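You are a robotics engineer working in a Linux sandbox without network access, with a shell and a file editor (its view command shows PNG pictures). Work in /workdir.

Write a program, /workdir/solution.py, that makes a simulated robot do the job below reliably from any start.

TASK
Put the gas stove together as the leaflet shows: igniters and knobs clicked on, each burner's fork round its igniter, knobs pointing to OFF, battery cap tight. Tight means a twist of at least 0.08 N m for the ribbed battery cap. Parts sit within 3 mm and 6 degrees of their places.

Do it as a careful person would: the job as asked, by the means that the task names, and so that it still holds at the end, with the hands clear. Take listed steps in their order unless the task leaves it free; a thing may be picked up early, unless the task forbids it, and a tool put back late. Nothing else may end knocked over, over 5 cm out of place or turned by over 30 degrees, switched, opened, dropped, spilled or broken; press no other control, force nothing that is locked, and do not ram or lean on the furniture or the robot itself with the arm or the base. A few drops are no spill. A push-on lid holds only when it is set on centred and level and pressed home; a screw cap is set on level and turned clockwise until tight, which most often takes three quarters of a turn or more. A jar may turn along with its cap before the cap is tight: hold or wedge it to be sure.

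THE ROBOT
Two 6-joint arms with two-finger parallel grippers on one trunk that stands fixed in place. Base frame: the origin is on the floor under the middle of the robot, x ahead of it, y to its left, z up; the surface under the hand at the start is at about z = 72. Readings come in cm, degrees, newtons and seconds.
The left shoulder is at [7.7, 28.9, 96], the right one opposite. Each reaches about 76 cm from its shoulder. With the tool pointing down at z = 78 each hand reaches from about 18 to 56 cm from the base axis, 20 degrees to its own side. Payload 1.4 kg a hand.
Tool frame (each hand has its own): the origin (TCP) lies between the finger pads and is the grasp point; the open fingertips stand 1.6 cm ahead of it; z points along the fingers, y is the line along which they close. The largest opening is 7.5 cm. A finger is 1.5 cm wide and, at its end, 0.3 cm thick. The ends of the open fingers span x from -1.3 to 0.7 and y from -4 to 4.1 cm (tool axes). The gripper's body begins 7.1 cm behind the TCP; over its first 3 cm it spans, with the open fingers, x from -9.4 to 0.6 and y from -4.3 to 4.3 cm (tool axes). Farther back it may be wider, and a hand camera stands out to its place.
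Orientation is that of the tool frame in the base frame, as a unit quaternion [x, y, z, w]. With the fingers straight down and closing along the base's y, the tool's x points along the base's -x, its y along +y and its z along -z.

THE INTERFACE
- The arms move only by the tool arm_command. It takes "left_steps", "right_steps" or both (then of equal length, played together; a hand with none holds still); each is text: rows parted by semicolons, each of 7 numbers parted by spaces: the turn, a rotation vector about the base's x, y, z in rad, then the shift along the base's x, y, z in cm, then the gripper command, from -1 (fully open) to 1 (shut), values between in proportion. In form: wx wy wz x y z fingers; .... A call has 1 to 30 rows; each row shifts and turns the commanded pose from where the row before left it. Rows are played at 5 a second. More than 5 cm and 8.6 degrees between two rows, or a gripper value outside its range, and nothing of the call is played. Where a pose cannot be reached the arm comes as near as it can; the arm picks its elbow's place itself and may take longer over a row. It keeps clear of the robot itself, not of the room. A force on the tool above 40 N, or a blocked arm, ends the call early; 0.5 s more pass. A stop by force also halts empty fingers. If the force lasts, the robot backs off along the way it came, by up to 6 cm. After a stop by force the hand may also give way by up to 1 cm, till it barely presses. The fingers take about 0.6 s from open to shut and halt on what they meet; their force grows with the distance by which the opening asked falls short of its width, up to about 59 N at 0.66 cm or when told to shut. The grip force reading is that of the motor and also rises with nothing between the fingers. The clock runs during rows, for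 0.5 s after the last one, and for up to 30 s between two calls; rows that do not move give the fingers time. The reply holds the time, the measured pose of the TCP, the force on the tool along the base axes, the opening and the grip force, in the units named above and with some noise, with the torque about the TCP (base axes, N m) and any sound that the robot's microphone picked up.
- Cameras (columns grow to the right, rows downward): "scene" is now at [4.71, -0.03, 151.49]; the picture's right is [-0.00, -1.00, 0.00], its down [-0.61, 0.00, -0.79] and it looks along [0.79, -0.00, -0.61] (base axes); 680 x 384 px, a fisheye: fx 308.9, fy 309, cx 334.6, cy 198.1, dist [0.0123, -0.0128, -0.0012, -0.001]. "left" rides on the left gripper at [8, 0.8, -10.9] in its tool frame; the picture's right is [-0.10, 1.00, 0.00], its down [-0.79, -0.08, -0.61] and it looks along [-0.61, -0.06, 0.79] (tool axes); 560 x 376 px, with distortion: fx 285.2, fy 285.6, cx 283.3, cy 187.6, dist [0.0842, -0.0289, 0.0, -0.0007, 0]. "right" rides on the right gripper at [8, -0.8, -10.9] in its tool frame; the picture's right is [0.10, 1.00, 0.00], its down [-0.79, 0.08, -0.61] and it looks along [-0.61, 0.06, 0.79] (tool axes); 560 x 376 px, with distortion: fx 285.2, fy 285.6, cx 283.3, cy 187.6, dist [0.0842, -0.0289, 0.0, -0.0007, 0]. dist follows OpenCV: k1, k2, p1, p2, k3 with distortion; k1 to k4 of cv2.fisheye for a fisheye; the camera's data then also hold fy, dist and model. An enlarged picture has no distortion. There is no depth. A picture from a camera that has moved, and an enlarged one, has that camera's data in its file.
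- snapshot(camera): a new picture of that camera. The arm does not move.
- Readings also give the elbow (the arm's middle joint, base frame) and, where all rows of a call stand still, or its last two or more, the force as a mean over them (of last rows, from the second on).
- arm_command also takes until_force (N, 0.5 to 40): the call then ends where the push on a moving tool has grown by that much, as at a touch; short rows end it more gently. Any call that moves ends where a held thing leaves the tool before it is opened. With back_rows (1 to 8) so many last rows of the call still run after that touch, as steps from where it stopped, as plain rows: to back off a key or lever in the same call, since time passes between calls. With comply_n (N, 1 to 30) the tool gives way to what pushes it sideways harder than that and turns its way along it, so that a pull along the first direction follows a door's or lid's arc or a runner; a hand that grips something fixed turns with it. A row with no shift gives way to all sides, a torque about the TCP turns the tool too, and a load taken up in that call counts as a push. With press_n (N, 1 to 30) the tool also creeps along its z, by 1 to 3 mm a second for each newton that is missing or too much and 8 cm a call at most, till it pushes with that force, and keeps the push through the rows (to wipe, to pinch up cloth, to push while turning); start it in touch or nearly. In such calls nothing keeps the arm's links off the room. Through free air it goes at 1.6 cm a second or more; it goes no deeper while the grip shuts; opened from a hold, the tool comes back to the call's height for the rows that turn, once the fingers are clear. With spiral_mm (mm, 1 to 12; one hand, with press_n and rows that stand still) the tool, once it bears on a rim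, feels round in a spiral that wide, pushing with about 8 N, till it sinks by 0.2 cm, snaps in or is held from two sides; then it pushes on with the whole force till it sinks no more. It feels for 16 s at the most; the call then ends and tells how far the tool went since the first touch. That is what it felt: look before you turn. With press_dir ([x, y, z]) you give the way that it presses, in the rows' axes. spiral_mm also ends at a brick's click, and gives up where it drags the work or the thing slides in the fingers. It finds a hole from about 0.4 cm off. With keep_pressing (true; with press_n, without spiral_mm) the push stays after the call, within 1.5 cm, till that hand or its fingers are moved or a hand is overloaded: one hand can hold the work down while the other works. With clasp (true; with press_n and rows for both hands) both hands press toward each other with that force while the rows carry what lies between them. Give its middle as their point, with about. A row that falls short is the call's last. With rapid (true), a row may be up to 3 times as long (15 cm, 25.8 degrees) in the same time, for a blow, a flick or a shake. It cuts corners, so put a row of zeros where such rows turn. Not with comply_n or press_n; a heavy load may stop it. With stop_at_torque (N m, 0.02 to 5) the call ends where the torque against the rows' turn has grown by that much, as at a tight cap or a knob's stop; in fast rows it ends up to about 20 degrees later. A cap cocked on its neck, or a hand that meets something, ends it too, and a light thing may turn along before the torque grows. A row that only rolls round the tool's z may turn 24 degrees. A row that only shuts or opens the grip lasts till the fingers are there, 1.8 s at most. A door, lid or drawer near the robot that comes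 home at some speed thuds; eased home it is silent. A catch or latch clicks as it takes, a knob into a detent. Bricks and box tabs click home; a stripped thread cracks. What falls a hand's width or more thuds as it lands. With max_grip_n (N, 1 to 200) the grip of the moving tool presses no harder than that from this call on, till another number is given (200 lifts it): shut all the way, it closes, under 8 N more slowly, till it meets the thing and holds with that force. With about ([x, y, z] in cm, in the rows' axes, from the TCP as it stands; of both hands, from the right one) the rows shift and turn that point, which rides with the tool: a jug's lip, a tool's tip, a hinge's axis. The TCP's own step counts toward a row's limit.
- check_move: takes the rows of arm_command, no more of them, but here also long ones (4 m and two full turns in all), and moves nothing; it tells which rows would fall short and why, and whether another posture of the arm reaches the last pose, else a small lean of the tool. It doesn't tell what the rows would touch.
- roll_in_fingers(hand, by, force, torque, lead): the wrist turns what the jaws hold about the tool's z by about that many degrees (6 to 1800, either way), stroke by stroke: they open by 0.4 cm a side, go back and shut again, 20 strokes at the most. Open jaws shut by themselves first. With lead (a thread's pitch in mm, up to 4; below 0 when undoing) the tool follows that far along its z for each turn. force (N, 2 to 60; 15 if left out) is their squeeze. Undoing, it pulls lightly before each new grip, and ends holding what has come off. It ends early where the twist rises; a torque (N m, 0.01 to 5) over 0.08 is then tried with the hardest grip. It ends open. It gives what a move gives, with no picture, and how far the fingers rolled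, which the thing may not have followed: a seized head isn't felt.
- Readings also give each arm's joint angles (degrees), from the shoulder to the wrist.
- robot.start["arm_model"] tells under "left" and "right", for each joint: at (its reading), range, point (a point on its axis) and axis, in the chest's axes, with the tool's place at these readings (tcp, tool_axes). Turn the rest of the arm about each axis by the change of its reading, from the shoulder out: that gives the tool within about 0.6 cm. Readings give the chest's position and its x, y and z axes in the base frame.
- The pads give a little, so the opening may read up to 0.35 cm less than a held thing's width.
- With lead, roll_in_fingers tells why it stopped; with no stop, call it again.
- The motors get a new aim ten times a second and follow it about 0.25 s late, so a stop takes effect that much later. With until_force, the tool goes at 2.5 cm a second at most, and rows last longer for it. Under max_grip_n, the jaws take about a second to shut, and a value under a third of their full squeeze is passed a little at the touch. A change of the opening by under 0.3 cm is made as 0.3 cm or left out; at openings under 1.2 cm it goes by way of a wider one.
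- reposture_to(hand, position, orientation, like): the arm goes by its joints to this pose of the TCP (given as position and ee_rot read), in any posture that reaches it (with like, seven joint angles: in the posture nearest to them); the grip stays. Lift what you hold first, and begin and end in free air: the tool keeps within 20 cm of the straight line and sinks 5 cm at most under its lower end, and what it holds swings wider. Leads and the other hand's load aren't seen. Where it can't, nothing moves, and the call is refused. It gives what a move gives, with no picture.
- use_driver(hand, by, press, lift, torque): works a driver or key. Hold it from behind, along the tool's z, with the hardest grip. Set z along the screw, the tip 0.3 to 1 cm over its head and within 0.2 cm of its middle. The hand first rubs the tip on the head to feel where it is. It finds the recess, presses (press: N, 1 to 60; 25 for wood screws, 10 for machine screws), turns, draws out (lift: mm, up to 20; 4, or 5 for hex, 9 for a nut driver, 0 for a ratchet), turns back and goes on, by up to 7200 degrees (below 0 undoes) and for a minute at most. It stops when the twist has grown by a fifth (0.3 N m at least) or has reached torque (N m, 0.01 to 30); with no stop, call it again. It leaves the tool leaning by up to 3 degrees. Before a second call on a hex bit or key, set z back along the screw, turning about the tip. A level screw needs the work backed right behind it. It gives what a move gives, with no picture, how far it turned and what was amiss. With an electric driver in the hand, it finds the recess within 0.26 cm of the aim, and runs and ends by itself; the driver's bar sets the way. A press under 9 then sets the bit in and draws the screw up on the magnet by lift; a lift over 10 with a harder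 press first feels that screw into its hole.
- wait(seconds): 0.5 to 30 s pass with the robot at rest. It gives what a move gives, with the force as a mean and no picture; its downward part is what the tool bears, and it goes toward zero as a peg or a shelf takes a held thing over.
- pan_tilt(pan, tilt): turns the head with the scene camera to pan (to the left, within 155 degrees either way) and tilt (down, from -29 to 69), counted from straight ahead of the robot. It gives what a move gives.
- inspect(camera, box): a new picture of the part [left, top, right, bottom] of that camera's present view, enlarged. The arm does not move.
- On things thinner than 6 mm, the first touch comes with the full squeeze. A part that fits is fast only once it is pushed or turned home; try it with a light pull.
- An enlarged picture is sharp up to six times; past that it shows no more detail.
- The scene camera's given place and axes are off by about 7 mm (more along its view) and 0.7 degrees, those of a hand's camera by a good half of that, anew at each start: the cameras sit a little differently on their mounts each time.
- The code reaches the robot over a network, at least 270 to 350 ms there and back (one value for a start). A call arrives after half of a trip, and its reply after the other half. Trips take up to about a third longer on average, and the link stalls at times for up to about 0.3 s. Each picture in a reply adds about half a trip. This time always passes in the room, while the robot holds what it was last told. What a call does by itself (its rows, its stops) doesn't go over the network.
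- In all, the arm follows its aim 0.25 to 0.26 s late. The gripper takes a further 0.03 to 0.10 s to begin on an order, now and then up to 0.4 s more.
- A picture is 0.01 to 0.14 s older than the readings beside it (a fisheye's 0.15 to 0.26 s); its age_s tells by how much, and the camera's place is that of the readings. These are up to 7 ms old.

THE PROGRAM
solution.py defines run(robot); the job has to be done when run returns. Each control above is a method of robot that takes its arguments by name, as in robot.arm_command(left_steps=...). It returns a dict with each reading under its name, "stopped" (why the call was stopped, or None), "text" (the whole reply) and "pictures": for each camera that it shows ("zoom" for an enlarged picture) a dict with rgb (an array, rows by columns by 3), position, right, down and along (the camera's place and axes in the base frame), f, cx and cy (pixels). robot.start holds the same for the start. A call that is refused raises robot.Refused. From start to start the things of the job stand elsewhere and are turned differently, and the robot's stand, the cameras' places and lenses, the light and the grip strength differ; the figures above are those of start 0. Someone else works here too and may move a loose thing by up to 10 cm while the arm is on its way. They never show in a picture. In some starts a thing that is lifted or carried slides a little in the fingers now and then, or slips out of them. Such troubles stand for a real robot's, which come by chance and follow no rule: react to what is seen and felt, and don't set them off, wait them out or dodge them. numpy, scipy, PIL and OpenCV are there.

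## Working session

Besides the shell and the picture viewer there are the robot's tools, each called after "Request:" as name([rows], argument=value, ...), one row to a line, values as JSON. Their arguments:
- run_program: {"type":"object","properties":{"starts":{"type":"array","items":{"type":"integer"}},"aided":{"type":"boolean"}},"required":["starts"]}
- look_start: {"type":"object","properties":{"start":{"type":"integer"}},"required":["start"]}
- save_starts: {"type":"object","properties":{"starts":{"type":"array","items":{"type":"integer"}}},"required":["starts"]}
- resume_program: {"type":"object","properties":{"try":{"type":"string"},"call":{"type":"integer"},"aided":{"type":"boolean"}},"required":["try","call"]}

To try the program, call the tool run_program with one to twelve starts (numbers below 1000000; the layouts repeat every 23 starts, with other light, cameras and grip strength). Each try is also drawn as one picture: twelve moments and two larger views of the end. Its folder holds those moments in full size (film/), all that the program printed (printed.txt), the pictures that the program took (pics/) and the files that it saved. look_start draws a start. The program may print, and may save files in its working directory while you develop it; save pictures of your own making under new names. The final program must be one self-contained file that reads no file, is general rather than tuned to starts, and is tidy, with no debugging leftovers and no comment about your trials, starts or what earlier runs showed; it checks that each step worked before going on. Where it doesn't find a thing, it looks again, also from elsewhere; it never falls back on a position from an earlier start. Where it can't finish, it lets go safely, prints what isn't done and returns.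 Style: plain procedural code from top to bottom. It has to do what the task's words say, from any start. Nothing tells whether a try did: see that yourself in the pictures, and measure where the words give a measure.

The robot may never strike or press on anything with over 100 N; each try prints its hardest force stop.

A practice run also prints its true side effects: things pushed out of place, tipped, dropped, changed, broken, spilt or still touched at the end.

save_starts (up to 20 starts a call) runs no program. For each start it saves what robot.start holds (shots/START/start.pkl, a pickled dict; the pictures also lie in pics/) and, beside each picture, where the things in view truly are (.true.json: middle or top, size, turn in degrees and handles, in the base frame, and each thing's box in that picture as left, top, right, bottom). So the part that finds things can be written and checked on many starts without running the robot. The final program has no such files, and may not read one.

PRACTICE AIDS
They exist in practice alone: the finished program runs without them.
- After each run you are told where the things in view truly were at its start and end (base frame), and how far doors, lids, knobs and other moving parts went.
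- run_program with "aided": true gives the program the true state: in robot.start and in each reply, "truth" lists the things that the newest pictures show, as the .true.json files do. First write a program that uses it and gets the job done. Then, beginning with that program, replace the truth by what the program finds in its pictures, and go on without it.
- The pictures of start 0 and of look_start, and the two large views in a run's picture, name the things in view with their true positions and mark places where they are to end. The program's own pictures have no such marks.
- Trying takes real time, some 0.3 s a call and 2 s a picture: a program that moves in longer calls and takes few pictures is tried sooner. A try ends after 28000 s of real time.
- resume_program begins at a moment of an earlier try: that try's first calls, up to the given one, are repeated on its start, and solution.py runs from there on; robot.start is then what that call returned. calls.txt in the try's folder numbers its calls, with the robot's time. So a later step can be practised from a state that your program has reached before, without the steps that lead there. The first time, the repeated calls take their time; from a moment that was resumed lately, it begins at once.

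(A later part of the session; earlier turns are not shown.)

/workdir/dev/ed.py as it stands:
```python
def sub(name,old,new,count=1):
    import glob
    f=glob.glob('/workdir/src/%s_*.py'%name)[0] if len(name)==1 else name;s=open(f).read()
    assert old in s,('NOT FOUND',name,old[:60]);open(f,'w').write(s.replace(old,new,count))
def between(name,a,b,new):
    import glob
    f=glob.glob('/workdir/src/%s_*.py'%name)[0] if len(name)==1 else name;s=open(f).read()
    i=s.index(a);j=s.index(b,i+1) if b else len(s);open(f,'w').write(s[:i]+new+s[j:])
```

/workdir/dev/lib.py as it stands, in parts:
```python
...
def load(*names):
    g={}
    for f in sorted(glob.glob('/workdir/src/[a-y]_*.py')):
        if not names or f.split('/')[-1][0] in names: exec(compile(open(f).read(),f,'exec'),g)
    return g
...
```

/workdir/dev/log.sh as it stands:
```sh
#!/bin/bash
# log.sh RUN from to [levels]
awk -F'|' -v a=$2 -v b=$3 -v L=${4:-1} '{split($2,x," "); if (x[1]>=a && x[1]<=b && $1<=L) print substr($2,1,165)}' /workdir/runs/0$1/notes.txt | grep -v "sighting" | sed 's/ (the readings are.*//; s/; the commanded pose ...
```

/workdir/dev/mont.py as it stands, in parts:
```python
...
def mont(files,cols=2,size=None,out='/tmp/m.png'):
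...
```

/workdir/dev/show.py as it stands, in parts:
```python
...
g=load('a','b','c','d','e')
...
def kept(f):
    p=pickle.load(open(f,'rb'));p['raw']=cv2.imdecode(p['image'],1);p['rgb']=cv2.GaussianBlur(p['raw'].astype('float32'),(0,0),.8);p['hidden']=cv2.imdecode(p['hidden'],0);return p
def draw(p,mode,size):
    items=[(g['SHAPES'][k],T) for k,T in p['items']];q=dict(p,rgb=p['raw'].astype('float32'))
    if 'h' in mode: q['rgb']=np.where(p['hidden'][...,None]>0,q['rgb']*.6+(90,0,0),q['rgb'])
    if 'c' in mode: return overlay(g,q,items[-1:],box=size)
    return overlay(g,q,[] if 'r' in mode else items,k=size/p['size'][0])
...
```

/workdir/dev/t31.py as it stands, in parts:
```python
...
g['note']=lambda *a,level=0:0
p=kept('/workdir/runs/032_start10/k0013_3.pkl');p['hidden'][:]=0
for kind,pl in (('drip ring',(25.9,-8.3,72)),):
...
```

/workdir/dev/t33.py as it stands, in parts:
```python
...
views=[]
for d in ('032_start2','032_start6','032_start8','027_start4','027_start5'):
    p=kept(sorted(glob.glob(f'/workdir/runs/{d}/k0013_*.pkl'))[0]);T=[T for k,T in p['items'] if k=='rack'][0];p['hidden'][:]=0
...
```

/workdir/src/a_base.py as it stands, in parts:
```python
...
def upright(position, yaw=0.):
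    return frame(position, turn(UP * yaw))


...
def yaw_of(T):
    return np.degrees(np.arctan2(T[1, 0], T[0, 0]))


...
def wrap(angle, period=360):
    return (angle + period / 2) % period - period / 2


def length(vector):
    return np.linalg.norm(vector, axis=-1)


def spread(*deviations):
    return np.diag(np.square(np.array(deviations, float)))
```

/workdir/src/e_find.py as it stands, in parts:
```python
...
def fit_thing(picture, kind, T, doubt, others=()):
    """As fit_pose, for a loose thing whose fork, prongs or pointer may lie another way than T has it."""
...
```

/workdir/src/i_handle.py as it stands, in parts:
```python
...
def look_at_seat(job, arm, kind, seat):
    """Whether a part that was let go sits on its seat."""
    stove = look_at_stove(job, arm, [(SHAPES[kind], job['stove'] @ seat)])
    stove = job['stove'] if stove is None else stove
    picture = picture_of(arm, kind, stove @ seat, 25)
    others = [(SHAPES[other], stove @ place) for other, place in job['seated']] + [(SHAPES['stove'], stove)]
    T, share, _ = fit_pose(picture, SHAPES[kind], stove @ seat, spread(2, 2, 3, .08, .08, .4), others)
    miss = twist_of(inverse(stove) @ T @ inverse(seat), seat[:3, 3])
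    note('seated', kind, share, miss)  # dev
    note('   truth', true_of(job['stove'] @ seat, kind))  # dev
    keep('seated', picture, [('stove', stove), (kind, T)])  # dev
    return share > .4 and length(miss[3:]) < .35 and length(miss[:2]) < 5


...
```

```bash
cd /workdir/dev; ./log.sh 32_start10 1090 1226 1 | cut -c1-130 | head -120; python show.py 32_start10 3 460 1105 1107 1111 1112 1189 1190 1224 1225
```

```text
1091 thing small burner cap 0.82 [0.07,0.04,-0.,-0.16,0.27,0.05] 0.05
1093 thing small burner cap 0.89 [0.13,0.1,0.,0.13,0.12,0.02] 0.07
1095 down [0.33,-0.82,-0.48,0.07,-0.17,0.16] [0.1,1.7,9.8]
1097 gripped 4.58 [-0.34,-0.29,-0.17,0.1,0.38,0.04] gap 0.10
1100 held 0.93 [-0.34,0.69,-0.05,0.11,0.01,0.04]
1101 stove 0.70 [0.27,0.46,0.26,-0.14,0.29,0.04]
1105    aimed off [0.45,-0.,1.48] turn [0.58,-1.67,-0.13] F [3.,0.,0.] w 4.58 
1107 stove 0.80 [0.15,0.5,0.28,-0.15,0.22,-0.12]
1107    entered off [0.38,0.06,0.74] turn [0.75,-1.04,-0.19] F [-4.,1.,7.] w 4.58 
1111 stove 0.78 [0.11,0.19,0.31,-0.14,0.27,0.18]
1112 seated small burner cap 0.91 [5.17,-1.58,-1.44,-0.04,0.23,0.75]
1112    truth TRUE-EST z 0.39 tilt 12
1114 stove 0.75 [0.17,-0.01,0.27,-0.22,0.19,0.15]
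1115 seated small burner cap 0.92 [1.64,-1.52,1.03,-0.06,0.2,0.68]
1115    truth TRUE-EST z 0.39 tilt 12
1119 SETBACK the small burner cap does not sit right
1124 held 0.73 [0.55,-0.69,0.17,0.35,0.01,0.12]
1124 held 0.90 [-0.49,-7.78,1.03,0.26,0.01,0.26]
1129 SETBACK the small burner cap has slid in the fingers
1136 plan small burner cap False 31.95 left 23.00
1138 thing small burner cap 0.90 [-0.03,-0.,-0.,-0.32,0.18,0.03] 0.10
1140 thing small burner cap 0.91 [0.02,0.11,0.,-0.04,-0.04,0.01] 0.11
1143 STOP stopped in row 4 (left hand): the force on the tool passed its limit at 40 N
1143 SETBACK stopped in row 4 (left hand): the force on the tool passed its limit at 40 N
1150 plan small burner cap False 31.98 left 23.00
1152 thing small burner cap 0.85 [-0.05,-0.01,-0.,0.,-0.04,0.03] 0.14
1154 thing small burner cap 0.87 [-0.08,0.02,-0.,0.01,0.,-0.] 0.14
1155 down [-0.07,-0.35,0.06,0.11,-0.02,0.06] [-0.1,1.1,9.6]
1157 gripped 4.59 [-0.04,-0.21,0.08,0.02,0.04,0.01] gap 0.08
1158 STOP stopped in row 6 (left hand): the held thing left the tool
1158 SETBACK stopped in row 6 (left hand): the held thing left the tool
1165 plan small burner cap False 32.01 left 23.00
1167 thing small burner cap 0.87 [0.03,0.08,-0.,-0.29,-0.5,0.01] 0.15
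1169 thing small burner cap 0.94 [0.19,0.18,-0.,0.,-0.07,0.01] 0.16
1171 down [0.21,-0.32,-0.57,-0.01,0.1,0.05] [0.8,0.8,9.8]
1173 gripped 4.58 [0.12,-0.09,-0.35,-0.11,0.09,-0.04] gap 0.05
1176 held 0.92 [-0.02,0.31,-0.07,0.13,0.01,0.06]
1177 stove 0.82 [0.14,0.27,0.13,-0.16,0.25,0.04]
1183    aimed off [0.23,-0.02,1.05] turn [-0.13,-1.23,0.13] F [1.,0.,-1.] w 4.58 
1185 stove 0.81 [0.09,0.3,0.19,-0.15,0.17,-0.08]
1185    entered off [0.23,-0.,0.73] turn [0.03,-1.,0.03] F [-5.,-0.,5.] w 4.58 
1189 stove 0.77 [0.03,0.12,0.18,-0.16,0.21,0.18]
1190 seated small burner cap 0.85 [-0.16,-0.16,0.29,-0.01,-0.37,-0.09]
1190    truth TRUE-EST z -0.01 tilt 0
1192 stove 0.73 [0.18,0.19,0.17,-0.15,0.24,0.18]
1193 seated small burner cap 0.57 [1.1,0.84,-0.63,-0.05,-0.28,-0.63]
1193    truth TRUE-EST z -0.01 tilt 0
1200 SETBACK the small burner cap does not sit right
1205 held 0.64 [0.77,-0.55,0.35,0.44,0.02,0.19]
1205 held 0.61 [0.35,0.1,1.06,0.41,0.,0.23]
1205 held 0.61 [1.9,-0.3,0.93,0.41,0.01,0.23]
1206 stove 0.82 [0.03,0.12,0.07,-0.15,0.06,0.1]
1209    aimed off [0.49,-0.07,1.64] turn [-0.12,-2.08,-0.33] F [-2.,0.,-2.] w 4.58 
1211 stove 0.85 [0.07,0.28,0.26,-0.14,0.1,-0.09]
1211    entered off [-0.24,0.13,0.78] turn [0.88,0.49,-0.74] F [-3.,1.,5.] w 4.59 
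1213 held 0.80 [0.64,0.43,-0.06,0.05,0.,0.02]
1218    aimed off [0.31,-0.03,1.11] turn [-0.22,-1.27,-0.25] F [-2.,0.,-1.] w 4.58 
1220 stove 0.83 [0.16,0.31,0.2,-0.16,0.12,-0.09]
1220    entered off [-0.5,0.15,0.29] turn [0.62,1.33,-0.4] F [-4.,0.,4.] w 4.58 
1224 stove 0.75 [0.16,0.1,0.13,-0.14,0.17,0.17]
1225 seated small burner cap 0.87 [-1.43,0.28,-2.58,-0.05,-0.31,0.]
1225    truth TRUE-EST z -0.01 tilt 0
1225 ==  12 bezel -1 t 3416
1225 plan bezel False 1.52 left 0.00
```

View /tmp/m.png

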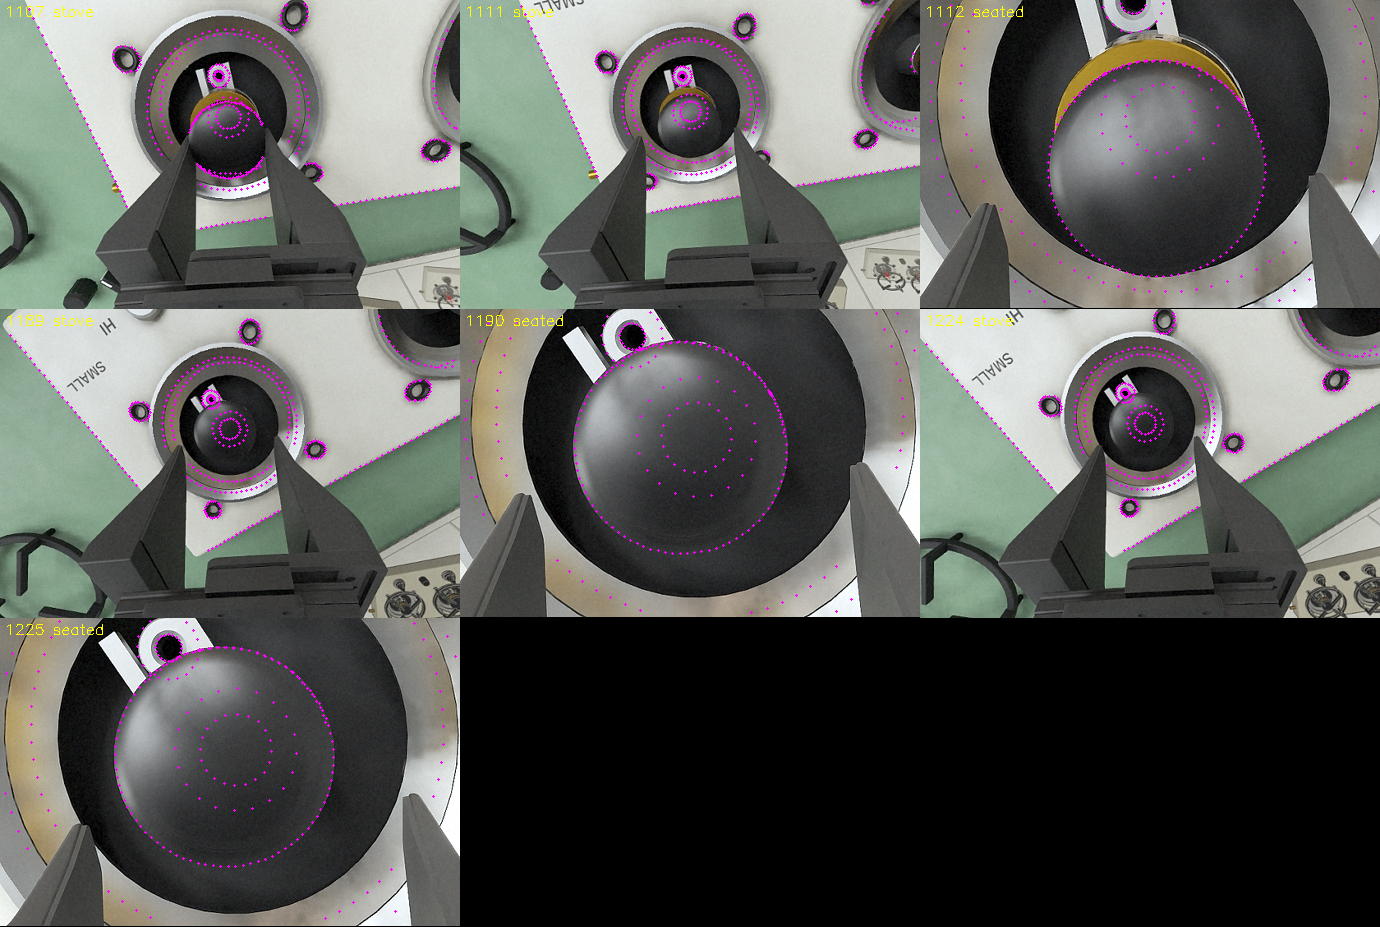

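```bash
cd /workdir/dev; python - <<'E'
from ed import *
sub('i',"return share > .4 and length(miss[3:]) < .35","return share > .52 and length(miss[3:]) < .4")
import sys;sys.argv=['x']
from show import *
globals().update({k:v for k,v in g.items() if not k.startswith('__')})
ims=[]
import glob
n=0
for d in ('032_start2','032_start6','032_start8','032_start10','027_start5','027_start4'):
    for f in sorted(glob.glob(f'/workdir/runs/{d}/k*.pkl')):
        p=pickle.load(open(f,'rb'))
        if p['tag']!='thing' or p['items'][0][0]!='knob': continue
        p=kept(f);T=p['items'][0][1];out=[]
        for dy in (0,180,70):
            p.pop('edges',None)
            T2,sh,_=fit_thing(p,'knob',T@upright((.2,-.2,0),dy),spread(.4,.4,7,.7,.7,.15))
            out.append((round(float(sh),2),int(wrap(yaw_of(T2)-yaw_of(T)))))
        bad=any(abs(o[1])>6 for o in out)
        print(d,f[-14:],out,'*'*bad)
        if bad: p['items']=[('knob',T2)];ims.append(draw(p,'c',230))
if ims: mont(ims[:18],6)
E
```

```text
032_start2 /k0442_132.pkl [(0.81, 0), (0.8, 0), (0.8, 0)] 
032_start2 /k0444_133.pkl [(0.71, 0), (0.56, -127), (0.59, -127)] *
032_start2 /k0459_134.pkl [(0.85, 0), (0.86, 0), (0.86, 0)] 
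032_start2 /k0461_135.pkl [(0.83, 0), (0.84, 0), (0.84, 0)] 
032_start2 /k0484_141.pkl [(0.67, -110), (0.68, -109), (0.69, -110)] *
032_start2 /k0486_142.pkl [(0.36, -27), (0.34, -29), (0.7, -108)] *
032_start2 /k0487_143.pkl [(0.41, -57), (0.38, -60), (0.73, -108)] *
032_start2 /k0496_145.pkl [(0.71, -109), (0.72, -109), (0.72, -109)] *
032_start2 /k0498_146.pkl [(0.33, -26), (0.33, -22), (0.72, -107)] *
032_start2 /k0499_147.pkl [(0.41, 2), (0.38, -61), (0.71, -107)] *
032_start2 /k0508_149.pkl [(0.74, -109), (0.74, -109), (0.71, -110)] *
032_start2 /k0510_150.pkl [(0.48, -5), (0.32, -28), (0.71, -107)] *
032_start2 /k0524_151.pkl [(0.73, 60), (0.73, 59), (0.74, 59)] *
032_start2 /k0526_152.pkl [(0.81, -122), (0.81, -122), (0.79, -122)] *
032_start2 /k0528_153.pkl [(0.74, 54), (0.74, 54), (0.73, 55)] *
032_start2 /k0530_154.pkl [(0.78, 50), (0.81, 50), (0.8, 50)] *
032_start2 /k0532_155.pkl [(0.81, -129), (0.79, -129), (0.79, -129)] *
032_start2 /k0552_156.pkl [(0.7, 53), (0.71, 53), (0.75, 55)] *
032_start2 /k0554_157.pkl [(0.74, -127), (0.71, -127), (0.71, -127)] *
032_start2 /k0556_158.pkl [(0.7, 60), (0.73, 59), (0.81, 61)] *
032_start2 /k0558_159.pkl [(0.77, 59), (0.76, 59), (0.78, 59)] *
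032_start2 /k0560_160.pkl [(0.75, -120), (0.73, -120), (0.73, -120)] *
032_start2 /k0580_161.pkl [(0.74, 60), (0.73, 60), (0.75, 61)] *
032_start2 /k0582_162.pkl [(0.77, 58), (0.78, 58), (0.8, 58)] *
032_start2 /k0584_163.pkl [(0.79, -120), (0.82, -120), (0.8, -120)] *
032_start2 /k0607_164.pkl [(0.73, 57), (0.74, 57), (0.72, 57)] *
032_start6 /k0425_129.pkl [(0.82, 0), (0.82, 0), (0.84, 0)] 
032_start6 /k0427_130.pkl [(0.76, 0), (0.74, 0), (0.76, 0)] 
032_start6 /k0439_131.pkl [(0.79, 0), (0.8, 0), (0.79, 0)] 
032_start6 /k0441_132.pkl [(0.67, 0), (0.64, 0), (0.65, 0)] 
032_start6 /k0462_138.pkl [(0.82, 0), (0.82, 0), (0.82, 0)] 
032_start6 /k0464_139.pkl [(0.79, 0), (0.79, 0), (0.79, 0)] 
032_start6 /k0477_140.pkl [(0.84, 0), (0.85, 0), (0.85, 0)] 
032_start6 /k0479_141.pkl [(0.65, 0), (0.65, 0), (0.64, 0)] 
032_start8 /k0415_126.pkl [(0.68, 0), (0.65, 0), (0.65, 0)] 
032_start8 /k0417_127.pkl [(0.57, -1), (0.65, 0), (0.66, 0)] 
032_start8 /k0428_128.pkl [(0.78, 0), (0.76, 0), (0.75, 0)] 
032_start8 /k0430_129.pkl [(0.67, 0), (0.72, -1), (0.72, -1)] 
032_start8 /k0458_135.pkl [(0.79, 0), (0.78, 0), (0.79, 0)] 
032_start8 /k0460_136.pkl [(0.8, 0), (0.81, 0), (0.81, 0)] 
032_start8 /k0472_137.pkl [(0.81, 0), (0.82, 0), (0.81, 0)] 
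032_start8 /k0474_138.pkl [(0.82, 0), (0.83, 0), (0.82, 0)] 
032_start10 /k1380_484.pkl [(0.86, 0), (0.83, 0), (0.83, 0)] 
032_start10 /k1382_485.pkl [(0.69, 0), (0.68, 0), (0.66, 0)] 
032_start10 /k1393_486.pkl [(0.84, 0), (0.79, 0), (0.77, 0)] 
032_start10 /k1395_487.pkl [(0.76, 0), (0.75, 0), (0.76, 0)] 
032_start10 /k1440_503.pkl [(0.87, 0), (0.84, 0), (0.84, 0)] 
032_start10 /k1442_504.pkl [(0.83, 0), (0.83, 0), (0.82, 0)] 
032_start10 /k1455_505.pkl [(0.81, 0), (0.74, 0), (0.74, 0)] 
032_start10 /k1457_506.pkl [(0.78, -1), (0.81, -1), (0.73, -1)] 
027_start5 /k0438_128.pkl [(0.76, 0), (0.76, 0), (0.78, 0)] 
027_start5 /k0440_129.pkl [(0.75, 0), (0.75, 179), (0.73, 179)] *
027_start5 /k0454_130.pkl [(0.82, 0), (0.8, 0), (0.8, 0)] 
027_start5 /k0456_131.pkl [(0.7, 0), (0.69, 0), (0.69, 0)] 
027_start5 /k0490_139.pkl [(0.74, 0), (0.74, 0), (0.74, 0)] 
027_start5 /k0492_140.pkl [(0.83, 0), (0.63, 84), (0.63, 84)] *
027_start5 /k0504_142.pkl [(0.71, 0), (0.69, 0), (0.69, 0)] 
027_start5 /k0506_143.pkl [(0.68, 0), (0.52, 34), (0.63, 69)] *
027_start5 /k0518_144.pkl [(0.83, 0), (0.83, 0), (0.83, 0)] 
027_start5 /k0520_145.pkl [(0.67, -1), (0.72, 0), (0.72, 0)] 
027_start4 /k0549_142.pkl [(0.79, 0), (0.76, 0), (0.75, 0)] 
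027_start4 /k0551_143.pkl [(0.76, 0), (0.74, 178), (0.73, 178)] *
027_start4 /k0562_144.pkl [(0.82, 0), (0.82, 0), (0.82, 0)] 
027_start4 /k0564_145.pkl [(0.73, 0), (0.72, 0), (0.72, 0)] 
027_start4 /k0687_168.pkl [(0.2, -1), (0.27, 179), (0.26, 67)] *
027_start4 /k0702_173.pkl [(0.72, 0), (0.66, 0), (0.68, 0)] 
027_start4 /k0704_174.pkl [(0.62, 0), (0.62, 0), (0.61, 0)] 
```

```bash
cd /workdir; cp -r src dev/src_034; python dev/build.py --level 0
```

```text
built 1838 lines
```

Request:
run_program(starts=[9,11,12,13], aided=true)

```text
start 9: the program ran to its end; ended at 1892 s after 1127 calls; force stops 0; side effects: none; picture: runs/034_start9/film.png
truly, at the start (base frame, cm): cream gas stove middle [61.2, 6.1, 75.9], turned -83.0 degrees; brass mixer tube middle [36.8, 18.0, 74.6], turned -94.0 degrees; drip ring middle [42.3, 47.7, 72.9], turned -105.0 degrees; large burner head middle [60.1, 36.7, 73.4], turned -77.0 degrees; large flame ring middle [49.9, 34.4, 72.6], turned -85.0 degrees; large burner cap middle [35.3, 33.2, 72.7], turned -80.0 degrees; black pan support middle [62.7, 52.3, 74.4], turned -87.0 degrees; chrome knob bezel middle [38.9, 24.8, 72.4], turned -91.0 degrees; brass mixer tube middle [35.3, -2.0, 74.6], turned -94.0 degrees; drip ring middle [41.1, -37.2, 72.9], turned -105.0 degrees; small burner head middle [60.7, -22.5, 73.4], turned -66.0 degrees; small flame ring middle [51.8, -23.0, 72.6], turned -92.0 degrees; small burner cap middle [39.9, -22.4, 72.7], turned -101.0 degrees; black pan support middle [60.9, -39.6, 74.4], turned -97.0 degrees; chrome knob bezel middle [40.9, -10.3, 72.4], turned -59.0 degrees; green igniter battery middle [36.0, 8.0, 75.1], turned -94.0 degrees
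truly, at the end (base frame, cm): cream gas stove middle [61.2, 6.1, 75.9], turned -83.0 degrees; drip ring middle [63.5, 17.5, 78.0], turned -92.0 degrees; large burner head middle [62.5, 17.4, 78.6], turned -82.0 degrees; large flame ring middle [63.1, 17.5, 80.2], turned -103.0 degrees; large burner cap middle [63.0, 17.5, 81.0], turned -98.0 degrees; black pan support middle [62.7, 52.3, 74.4], turned -87.0 degrees; chrome knob bezel middle [51.6, 16.2, 78.6], turned -44.0 degrees; brass mixer tube middle [33.8, -3.0, 74.9], turned -31.0 degrees; drip ring middle [65.8, -2.3, 78.0], turned -143.0 degrees; small burner head middle [64.7, -2.4, 78.6], turned -83.0 degrees; small flame ring middle [65.3, -2.3, 80.2], turned -76.0 degrees; small burner cap middle [65.3, -2.3, 81.0], turned -73.0 degrees; black pan support middle [48.2, -36.8, 74.4], turned -85.0 degrees; chrome knob bezel middle [54.0, -3.8, 78.6], turned -60.0 degrees; green igniter battery middle [52.8, 6.2, 77.7], turned -86.0 degrees; white igniter middle [59.6, 17.1, 78.2], turned -76.0 degrees
14
110 ==  3 mixer tube 1 t 376
Setback: stopped in row 7 (right hand): the held thing left the tool; the commanded pose is now the measured one
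121 SETBACK stopped in row 7 (right hand): the held thing left the tool; the commanded pose is now the measured one
Setback: the mixer tube is not where it was
129 SETBACK the mixer tube is not where it was
Setback: the mixer tube is not where it was
144 SETBACK the mixer tube is not where it was
Setback: the mixer tube is not where it was
159 SETBACK the mixer tube is not where it was
Setback: the mixer tube is not where it was
174 SETBACK the mixer tube is not where it was
179 == FAILED mixer tube 1
181 ==  4 drip ring -1 t 569
220 ==  5 drip ring 1 t 650
223 ASTRAY [0.07,-0.42,0.94,-5.89,0.39,0.26]
256 ==  6 large burner head -1 t 728
284 ==  7 small burner head 1 t 809
309 ==  8 large flame ring -1 t 880
333 ==  9 small flame ring 1 t 945
357 ==  10 large burner cap -1 t 1014
380 ==  11 small burner cap 1 t 1085
402 ==  12 bezel -1 t 1136
460 ==  13 bezel 1 t 1338
487 ==  14 battery 0 t 1423
511 ==  15 knob -1 t 1496
526 ==  fetched t 1555
564 ==  16 knob 1 t 1683
582 ==  fetched t 1757
611 ==  17 battery cap 0 t 1860
Setback: stopped in row 4 (right hand): the held thing left the tool; the commanded pose is now the measured one
620 SETBACK stopped in row 4 (right hand): the held thing left the tool; the commanded pose is now the measured one
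Setback: the battery cap is not where it was
628 SETBACK the battery cap is not where it was
652 ==  fetched t 1970
667 ==  fetched t 2016
Setback: the battery cap does not go into its place
740 SETBACK the battery cap does not go into its place
Setback: the battery cap does not go into its place
805 SETBACK the battery cap does not go into its place
Setback: the battery cap does not go into its place
871 SETBACK the battery cap does not go into its place
Setback: the battery cap does not go into its place
933 SETBACK the battery cap does not go into its place
Setback: the battery cap does not go into its place
990 SETBACK the battery cap does not go into its place
Setback: the battery cap does not go into its place
1054 SETBACK the battery cap does not go into its place
Setback: the battery cap does not go into its place
1116 SETBACK the battery cap does not go into its place
1119 == FAILED battery cap 0
1127 ==  end t 3558
Not done: the knob on the right
Not done: the battery cap in the middle
Not done: the pan support on the left
Not done: the pan support on the right

start 11: the program ran to its end; ended at 1567 s after 828 calls; force stops 4, the hardest at 40 N; side effects: none; picture: runs/034_start11/film.png
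truly, at the start (base frame, cm): cream gas stove middle [59.9, 4.4, 75.9], turned -82.0 degrees; brass mixer tube middle [36.1, 14.6, 74.6], turned -88.0 degrees; drip ring middle [41.4, 53.5, 72.9], turned -85.0 degrees; large burner head middle [57.0, 34.7, 73.4], turned -89.0 degrees; large flame ring middle [48.1, 34.8, 72.6], turned -63.0 degrees; large burner cap middle [38.2, 36.7, 72.7], turned -75.0 degrees; black pan support middle [61.6, 50.4, 74.4], turned -96.0 degrees; chrome knob bezel middle [37.2, 24.3, 72.4], turned -112.0 degrees; brass mixer tube middle [36.7, -5.4, 74.6], turned -88.0 degrees; drip ring middle [42.1, -40.2, 72.9], turned -89.0 degrees; small burner head middle [59.0, -23.5, 73.4], turned -90.0 degrees; small flame ring middle [51.4, -25.0, 72.6], turned -113.0 degrees; small burner cap middle [39.9, -24.3, 72.7], turned -96.0 degrees; black pan support middle [60.2, -39.1, 74.4], turned -94.0 degrees; chrome knob bezel middle [36.9, -16.9, 72.4], turned -84.0 degrees; green igniter battery middle [36.4, 4.6, 75.1], turned -88.0 degrees
truly, at the end (base frame, cm): cream gas stove middle [59.9, 4.4, 75.9], turned -82.0 degrees; drip ring middle [61.9, 15.8, 78.0], turned -93.0 degrees; large burner head middle [61.0, 15.9, 78.6], turned -82.0 degrees; large flame ring middle [61.6, 16.0, 80.2], turned -84.0 degrees; large burner cap middle [61.6, 16.1, 81.0], turned -98.0 degrees; black pan support middle [61.8, 15.9, 80.6], turned -172.0 degrees; chrome knob bezel middle [50.0, 14.3, 78.6], turned -143.0 degrees; drip ring middle [41.8, -34.1, 72.9], turned -88.0 degrees; small burner head middle [63.7, -4.0, 78.6], turned -81.0 degrees; small flame ring middle [64.3, -3.9, 80.2], turned -95.0 degrees; small burner cap middle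 [64.3, -3.9, 81.0], turned -47.0 degrees; black pan support middle [64.5, -3.9, 80.6], turned 8.0 degrees; chrome knob bezel middle [52.8, -5.5, 78.6], turned -89.0 degrees; white igniter middle [58.1, 15.4, 78.2], turned -49.0 degrees; black stove knob middle [79.6, 31.3, 73.3], turned -96.0 degrees; white igniter middle [61.4, -4.3, 78.2], turned -126.0 degrees
ht arm does not get where it is sent
267 SETBACK the right arm does not get where it is sent
273 ASTRAY [-0.06,-0.71,2.32,-8.66,-0.19,0.21]
Setback: the right arm does not get where it is sent
276 SETBACK the right arm does not get where it is sent
282 ASTRAY [-0.06,-0.8,1.09,-8.34,0.08,0.17]
Setback: the right arm does not get where it is sent
285 SETBACK the right arm does not get where it is sent
291 ASTRAY [-0.1,-0.29,1.03,-8.81,-0.,0.36]
Setback: the right arm does not get where it is sent
294 SETBACK the right arm does not get where it is sent
300 ASTRAY [-0.08,-0.46,1.75,-8.56,-0.,0.32]
Setback: the right arm does not get where it is sent
303 SETBACK the right arm does not get where it is sent
309 ASTRAY [-0.06,-0.34,1.63,-8.49,-0.09,0.3]
Setback: the right arm does not get where it is sent
312 SETBACK the right arm does not get where it is sent
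318 ASTRAY [-0.07,-0.25,0.98,-8.57,-0.11,0.4]
Setback: the right arm does not get where it is sent
321 SETBACK the right arm does not get where it is sent
326 == FAILED drip ring 1
327 ==  6 large burner head -1 t 817
355 ==  7 small burner head 1 t 884
381 ==  8 large flame ring -1 t 949
401 ==  9 small flame ring 1 t 1004
425 ==  10 large burner cap -1 t 1076
Setback: stopped in row 5 (left hand): the held thing left the tool; the commanded pose is now the measured one
434 SETBACK stopped in row 5 (left hand): the held thing left the tool; the commanded pose is now the measured one
462 ==  11 small burner cap 1 t 1153
Setback: stopped in row 7 (left hand): the held thing left the tool; the commanded pose is now the measured one
474 SETBACK stopped in row 7 (left hand): the held thing left the tool; the commanded pose is now the measured one
Setback: the small burner cap is not where it was
482 SETBACK the small burner cap is not where it was
520 ==  12 bezel -1 t 1286
541 ==  13 bezel 1 t 1349
566 ==  14 battery 0 t 1424
593 ==  15 knob -1 t 1503
Setback: the knob is out of reach
593 SETBACK the knob is out of reach
Setback: the knob is out of reach
599 SETBACK the knob is out of reach
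Setback: the knob is out of reach
604 SETBACK the knob is out of reach
Setback: the knob is out of reach
609 SETBACK the knob is out of reach
609 == FAILED knob -1
609 ==  16 knob 1 t 1559
630 ==  fetched t 1633
659 ==  17 battery cap 0 t 1727
673 ==  fetched t 1771
782 ==  18 pan support -1 t 2308
802 ==  19 pan support 1 t 2368
827 ==  end t 2438
Not done: the pan support on the left
Not done: the pan support on the right

start 12: the program ran to its end; ended at 1818 s after 934 calls; force stops 0; side effects: none; picture: runs/034_start12/film.png
truly, at the start (base frame, cm): cream gas stove middle [62.9, 6.0, 75.9], turned -97.0 degrees; brass mixer tube middle [38.6, 11.9, 74.6], turned -93.0 degrees; drip ring middle [40.0, 52.4, 72.9], turned -103.0 degrees; large flame ring middle [47.2, 36.7, 72.6], turned -80.0 degrees; large burner cap middle [35.5, 35.9, 72.7], turned -86.0 degrees; black pan support middle [66.1, 50.3, 74.4], turned -55.0 degrees; chrome knob bezel middle [36.9, 24.0, 72.4], turned -105.0 degrees; brass mixer tube middle [37.5, -8.1, 74.6], turned -93.0 degrees; drip ring middle [43.0, -44.1, 72.9], turned -89.0 degrees; small burner head middle [60.0, -23.3, 73.4], turned -97.0 degrees; small flame ring middle [52.0, -22.8, 72.6], turned -90.0 degrees; small burner cap middle [37.7, -22.5, 72.7], turned -106.0 degrees; black pan support middle [60.4, -38.4, 74.4], turned -94.0 degrees; chrome knob bezel middle [44.8, -21.6, 72.4], turned -99.0 degrees; green igniter battery middle [38.1, 1.9, 75.1], turned -93.0 degrees; white igniter middle [38.3, 6.9, 75.4], turned -93.0 degrees
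truly, at the end (base frame, cm): cream gas stove middle [62.8, 6.0, 75.9], turned -97.0 degrees; drip ring middle [67.7, 16.8, 78.0], turned -106.0 degrees; large burner head middle [66.9, 16.7, 78.6], turned -97.0 degrees; large flame ring middle [67.5, 16.7, 80.2], turned -101.0 degrees; large burner cap middle [67.6, 16.7, 81.0], turned -170.0 degrees; black pan support middle [67.7, 16.7, 80.6], turned -97.0 degrees; chrome knob bezel middle [56.0, 18.2, 78.6], turned -116.0 degrees; drip ring middle [65.3, -3.2, 78.0], turned -119.0 degrees; small burner head middle [64.4, -3.1, 78.6], turned -97.0 degrees; small flame ring middle [65.0, -3.2, 80.2], turned -83.0 degrees; small burner cap middle [65.0, -3.1, 81.0], turned -77.0 degrees; black pan support middle [65.2, -3.2, 80.6], turned -7.0 degrees; chrome knob bezel middle [53.5, -1.7, 78.6], turned -75.0 degrees; white igniter middle [64.0, 17.1, 78.2], turned -68.0 degrees; black stove knob middle [56.0, 18.2, 80.4], turned -97.0 degrees; white igniter middle [62.1, -2.8, 78.2], turned -105.0 degrees
38 ==  0 igniter -1 t 182
65 ==  1 igniter 1 t 254
93 ==  2 mixer tube -1 t 343
117 ==  3 mixer tube 1 t 416
139 ==  4 drip ring -1 t 488
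172 ==  5 drip ring 1 t 569
196 ==  6 large burner head -1 t 631
213 ==  fetched t 673
243 ==  7 small burner head 1 t 752
267 ==  8 large flame ring -1 t 827
293 ==  9 small flame ring 1 t 902
313 ==  10 large burner cap -1 t 961
337 ==  11 small burner cap 1 t 1033
362 ==  12 bezel -1 t 1096
Setback: the bezel does not sit right
402 SETBACK the bezel does not sit right
Setback: the bezel has slid in the fingers
413 SETBACK the bezel has slid in the fingers
445 ==  13 bezel 1 t 1323
Setback: stopped in row 4 (right hand): the arm was blocked; the commanded pose is now the measured one
549 SETBACK stopped in row 4 (right hand): the arm was blocked; the commanded pose is now the measured one
Setback: the bezel has slid in the fingers
559 SETBACK the bezel has slid in the fingers
587 ==  14 battery 0 t 1850
613 ==  15 knob -1 t 1940
626 ==  fetched t 1991
657 ==  16 knob 1 t 2108
685 ==  fetched t 2219
710 ==  17 battery cap 0 t 2316
737 ==  fetched t 2404
864 ==  18 pan support -1 t 3064
Setback: the pan support has slid in the fingers
879 SETBACK the pan support has slid in the fingers
907 ==  19 pan support 1 t 3181
933 ==  end t 3269

start 13: the program ran to its end; ended at 1542 s after 804 calls; force stops 1, the hardest at 40 N; side effects: none; picture: runs/034_start13/film.png
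truly, at the start (base frame, cm): cream gas stove middle [62.5, 6.3, 75.9], turned -91.0 degrees; brass mixer tube middle [44.7, 17.5, 74.6], turned -100.0 degrees; drip ring middle [40.2, 48.9, 72.9], turned -99.0 degrees; large burner head middle [56.5, 33.7, 73.4], turned -78.0 degrees; large flame ring middle [44.3, 36.3, 72.6], turned -86.0 degrees; large burner cap middle [35.8, 35.6, 72.7], turned -109.0 degrees; black pan support middle [62.2, 52.9, 74.4], turned -82.0 degrees; chrome knob bezel middle [43.9, 27.2, 72.4], turned -69.0 degrees; brass mixer tube middle [41.3, -2.2, 74.6], turned -100.0 degrees; drip ring middle [40.8, -41.1, 72.9], turned -70.0 degrees; small burner head middle [59.7, -25.0, 73.4], turned -103.0 degrees; small flame ring middle [51.6, -24.0, 72.6], turned -81.0 degrees; small burner cap middle [38.8, -26.9, 72.7], turned -117.0 degrees; black pan support middle [60.7, -41.8, 74.4], turned -88.0 degrees; chrome knob bezel middle [39.6, -13.4, 72.4], turned -113.0 degrees; green igniter battery middle [43.0, 7.7, 75.1], turned -100.0 degrees
truly, at the end (base frame, cm): cream gas stove middle [62.5, 6.3, 75.9], turned -91.0 degrees; drip ring middle [66.1, 17.4, 78.0], turned -91.0 degrees; large burner head middle [65.4, 17.4, 78.6], turned -91.0 degrees; large flame ring middle [66.0, 17.3, 80.2], turned -117.0 degrees; large burner cap middle [65.9, 17.3, 81.0], turned -132.0 degrees; black pan support middle [66.2, 17.4, 80.6], turned 179.0 degrees; chrome knob bezel middle [54.4, 17.6, 78.6], turned -69.0 degrees; drip ring middle [65.7, -2.8, 78.0], turned -82.0 degrees; small burner head middle [65.0, -2.5, 78.6], turned -91.0 degrees; small flame ring middle [65.7, -2.5, 80.2], turned -44.0 degrees; small burner cap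 middle [65.8, -2.5, 81.0], turned -86.0 degrees; black pan support middle [65.7, -2.7, 80.6], turned -1.0 degrees; chrome knob bezel middle [53.9, -2.4, 78.6], turned -108.0 degrees; white igniter middle [62.5, 17.4, 78.2], turned -46.0 degrees; black stove knob middle [54.4, 17.6, 80.4], turned -91.0 degrees; white igniter middle [62.6, -2.6, 78.2], turned -134.0 degrees
38 ==  0 igniter -1 t 177
66 ==  1 igniter 1 t 252
91 ==  2 mixer tube -1 t 333
115 ==  3 mixer tube 1 t 398
148 ==  4 drip ring -1 t 494
168 ==  5 drip ring 1 t 549
Setback: the drip ring is not where it was
172 SETBACK the drip ring is not where it was
205 ==  6 large burner head -1 t 636
229 ==  7 small burner head 1 t 695
253 ==  8 large flame ring -1 t 764
277 ==  9 small flame ring 1 t 845
306 ==  10 large burner cap -1 t 924
329 ==  11 small burner cap 1 t 987
351 ==  12 bezel -1 t 1052
375 ==  13 bezel 1 t 1122
397 ==  14 battery 0 t 1183
423 ==  15 knob -1 t 1258
Setback: the knob does not stand as it seemed to
427 SETBACK the knob does not stand as it seemed to
449 ==  fetched t 1334
481 ==  16 knob 1 t 1448
Setback: the knob does not stand as it seemed to
488 SETBACK the knob does not stand as it seemed to
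Setback: the knob does not stand as it seemed to
499 SETBACK the knob does not stand as it seemed to
Setback: the knob does not stand as it seemed to
510 SETBACK the knob does not stand as it seemed to
532 ==  fetched t 1586
585 ==  17 battery cap 0 t 1782
743 ==  18 pan support -1 t 2583
770 ==  19 pan support 1 t 2664
803 ==  end t 2771
```

```bash
cd /workdir/dev; ./log.sh 34_start9 108 130 2; ./log.sh 34_start9 611 745 1 | cut -c1-140 | head -90
```

```text
109 stove 0.93 [0.04,-0.14,0.15,0.08,0.06,0.17]
110 seated mixer tube 0.93 [-1.57,0.67,-0.06,-0.03,-0.05,-0.02]
110    truth TRUE-EST z 0.00 tilt 0
110 ==  3 mixer tube 1 t 376
110 plan mixer tube False 47.24 right 45.00
113 thing mixer tube 0.91 [-0.22,0.26,0.,-0.09,-0.13,-0.21] 0.38
115 thing mixer tube 0.92 [-0.12,0.25,-0.,0.03,0.02,-0.03] 0.34
116 settled 1 off 0.08 dz -1.12 turn [-1.45,1.95,0.29]
117 down [0.16,-0.67,-0.24,-0.08,0.01,-0.14] [-0.8,-0.9,3.1]
119 gripped 1.68 [-0.56,0.58,0.01,-0.18,-0.06,-0.06] gap -0.17
121 STOP stopped in row 7 (right hand): the held thing left the tool
121 SETBACK stopped in row 7 (right hand): the held thing left the tool
126 plan mixer tube False 48.72 right 45.00
128 thing mixer tube 0.19 [0.11,0.05,-0.,-1.43,-0.69,-0.38] -0.04
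129 thing mixer tube 0.22 [-0.01,-0.06,0.,-1.66,-1.08,-0.18] 0.16
129 SETBACK the mixer tube is not where it was
611 seated knob 0.79 [-0.35,-0.03,-0.,-0.,-0.02,-0.]
611    truth 
611 ==  17 battery cap 0 t 1860
611 plan battery cap True 74.87 right 56.00
613 thing battery cap 0.88 [-0.08,0.01,0.,0.31,0.19,0.06] 0.06
615 thing battery cap 0.92 [-0.03,-0.02,0.,-0.01,0.03,0.04] 0.10
616 down [-0.07,-0.12,0.19,0.09,-0.09,0.63] [-2.2,0.4,3.]
618 gripped 2.81 [0.03,0.06,0.18,0.56,0.04,0.24] gap 0.59
620 STOP stopped in row 4 (right hand): the held thing left the tool
620 SETBACK stopped in row 4 (right hand): the held thing left the tool
625 plan battery cap True 76.11 right 58.00
627 thing battery cap 0.26 [-0.05,-0.07,0.,0.15,-1.91,0.21] 0.31
628 thing battery cap 0.53 [-0.02,0.38,0.,-0.24,-5.2,-0.03] 0.07
628 SETBACK the battery cap is not where it was
639 scene 0.93 [-0.41,-0.05,0.03,-0.,-0.02,-1.]
639 lost []
639 plan pan support True 39.04 right 15.00
641 thing pan support 0.99 [-0.55,-0.07,-0.03,0.15,-0.44,-0.01] -0.01
643 thing pan support 0.95 [-0.07,0.01,-0.,0.,-0.05,-0.02] -0.03
644 down [-0.11,-0.24,0.05,0.03,0.18,0.3] [-4.2,0.3,1.4]
646 gripped 0.58 [-0.03,0.18,-0.07,-0.06,-0.09,0.25] gap 0.18
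652 ==  fetched t 1970
652 plan battery cap True 59.84 right 54.00
654 thing battery cap 0.72 [-0.06,0.43,0.,0.21,0.23,0.06] 0.05
656 thing battery cap 0.63 [0.07,0.51,-0.,-0.01,0.18,0.03] 0.08
659 down [0.81,-0.98,0.72,0.16,-0.05,0.77] [0.2,-0.2,1.7]
661 gripped 2.88 [1.08,0.87,-0.41,0.69,0.03,0.29] gap 0.73
667 ==  fetched t 2016
667 plan battery cap False 29.86 left 20.00
673 thing battery cap 0.72 [-0.19,0.16,-0.,-0.06,-0.56,0.1] 6.29
675 thing battery cap 0.65 [-0.09,0.05,-0.,-0.08,0.02,0.13] 6.43
677 down [-0.03,-0.05,0.3,0.06,0.08,0.3] [-1.8,0.2,2.4]
679 gripped 2.88 [0.2,-0.,0.1,0.04,-0.06,0.23] gap 0.23
682 held 0.57 [0.51,-0.55,-0.19,0.34,0.01,0.08]
682 held 0.64 [1.03,-8.59,-0.35,0.44,0.03,0.01]
682 held 0.57 [-1.49,-27.79,0.39,0.73,-0.,0.49]
683 stove 0.85 [-0.01,-0.07,0.01,-0.05,-0.18,0.04]
684    aimed off [0.32,-0.04,3.14] turn [-0.02,-1.47,0.17] F [-4.,2.,0.] w 2.88 
686 stove 0.75 [0.07,0.1,-0.06,-0.09,-0.14,-0.14]
686    entered off [0.11,-0.06,2.12] turn [-0.08,-0.26,0.27] F [-4.,2.,3.] w 2.88 
688 held 0.52 [-0.56,0.47,0.25,-0.02,-0.01,-0.02]
688 held 0.67 [-0.54,8.38,0.24,-0.3,0.02,0.18]
688 held 0.68 [-0.55,8.72,0.27,-0.33,0.02,0.22]
691    aimed off [0.24,-0.04,2.62] turn [0.,-0.46,0.08] F [-2.,-0.,-1.] w 2.88 
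693 stove 0.82 [0.02,0.13,0.04,-0.07,-0.03,-0.13]
693    entered off [0.09,-0.24,1.99] turn [-0.1,0.23,0.06] F [-5.,3.,5.] w 2.88 
695 held 0.61 [-0.3,0.22,0.17,-0.06,-0.01,0.02]
695 held 0.66 [-0.16,0.58,0.09,-0.09,-0.,0.05]
695 held 0.67 [-0.33,0.61,0.18,-0.09,-0.01,0.06]
702    aimed off [0.43,0.02,2.97] turn [0.41,-0.96,0.15] F [3.,-2.,-1.] w 2.88 
704 stove 0.82 [-0.01,0.16,0.06,-0.03,0.02,-0.11]
704    entered off [0.18,-0.08,1.95] turn [0.4,0.16,0.28] F [0.,-0.,6.] w 2.88 
706 held 0.62 [-0.11,0.19,0.07,-0.06,-0.,0.01]
706 held 0.62 [-0.19,0.21,0.11,-0.08,-0.01,0.04]
706 held 0.62 [-0.05,0.56,0.09,-0.08,-0.01,0.03]
709    aimed off [-0.02,-0.01,2.54] turn [0.58,-0.71,-0.02] F [-1.,0.,-1.] w 2.88 
711 stove 0.80 [-0.02,0.19,0.05,-0.04,0.02,-0.1]
711    entered off [-0.16,-0.03,1.92] turn [0.55,0.05,0.11] F [-4.,2.,4.] w 2.88 
713 held 0.52 [0.07,-0.56,-0.03,-0.04,-0.02,0.02]
713 held 0.54 [-0.01,-1.25,0.03,-0.06,-0.02,0.07]
713 held 0.62 [0.24,-13.8,-0.05,-0.02,-0.16,0.41]
715    aimed off [0.31,0.09,3.24] turn [0.49,-1.27,0.13] F [-1.,1.,-1.] w 2.88 
717 stove 0.83 [0.01,0.19,0.1,-0.05,-0.02,-0.1]
717    entered off [-0.07,0.07,1.95] turn [0.44,0.21,0.15] F [-6.,2.,4.] w 2.86 
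719 held 0.49 [-0.09,-0.6,0.08,-0.06,-0.01,0.01]
719 held 0.58 [-0.47,-1.39,0.24,-0.08,-0.01,0.06]
719 held 0.54 [-0.,-1.45,0.08,-0.08,-0.01,0.06]
721    aimed off [0.48,-0.13,3.55] turn [0.33,-1.6,-0.12] F [2.,-1.,-1.] w 2.86 
723 stove 0.82 [0.01,0.11,0.01,-0.08,-0.12,-0.14]
723    entered off [0.01,-0.08,1.95] turn [0.2,0.35,0.06] F [-5.,3.,5.] w 2.86 
725 held 0.51 [0.19,-0.61,-0.09,-0.1,-0.01,0.]
725 held 0.58 [0.28,-1.86,-0.12,-0.1,-0.01,0.03]
725 held 0.61 [0.38,-2.24,-0.14,-0.11,-0.,0.05]
728    aimed off [0.71,0.06,3.14] turn [-0.04,-1.18,0.01] F [0.,-0.,0.] w 2.86 
730 stove 0.85 [0.,0.2,0.05,-0.05,-0.01,-0.16]
730    entered off [0.66,-0.09,2.47] turn [-0.01,-0.52,0.09] F [-6.,4.,6.] w 2.86 
732 held 0.52 [0.21,0.73,-0.12,0.31,0.01,-0.01]
732 held 0.52 [0.04,1.62,0.04,0.34,0.02,-0.09]
732 held 0.64 [-1.34,-8.41,-3.8,0.35,-0.01,0.94]
735    aimed off [-0.27,0.02,2.52] turn [0.22,-0.56,0.09] F [0.,0.,-1.] w 2.86 
737 stove 0.77 [0.06,0.14,0.05,-0.08,-0.07,-0.1]
738    entered off [-0.54,0.09,1.69] turn [0.13,0.55,0.06] F [-4.,2.,6.] w 2.86 
740 held 0.52 [-0.29,-0.24,0.14,-0.,-0.01,0.06]
740 held 0.54 [-0.05,-0.84,0.04,-0.05,-0.01,0.14]
740 held 0.56 [-0.63,-7.74,0.16,-0.05,0.05,0.36]
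740 SETBACK the battery cap does not go into its place
745 held 0.56 [-0.27,0.23,0.14,-0.03,-0.01,0.03]
745 held 0.51 [-0.39,0.59,0.19,-0.05,-0.02,0.07]
745 held 0.59 [0.64,-22.21,-0.66,0.58,0.03,-0.16]
```

```bash
cd /workdir/dev; python show.py 34_start9 4 340 112 114 115 116 117 122 123 127 128 129
```

```text
(no output)
```

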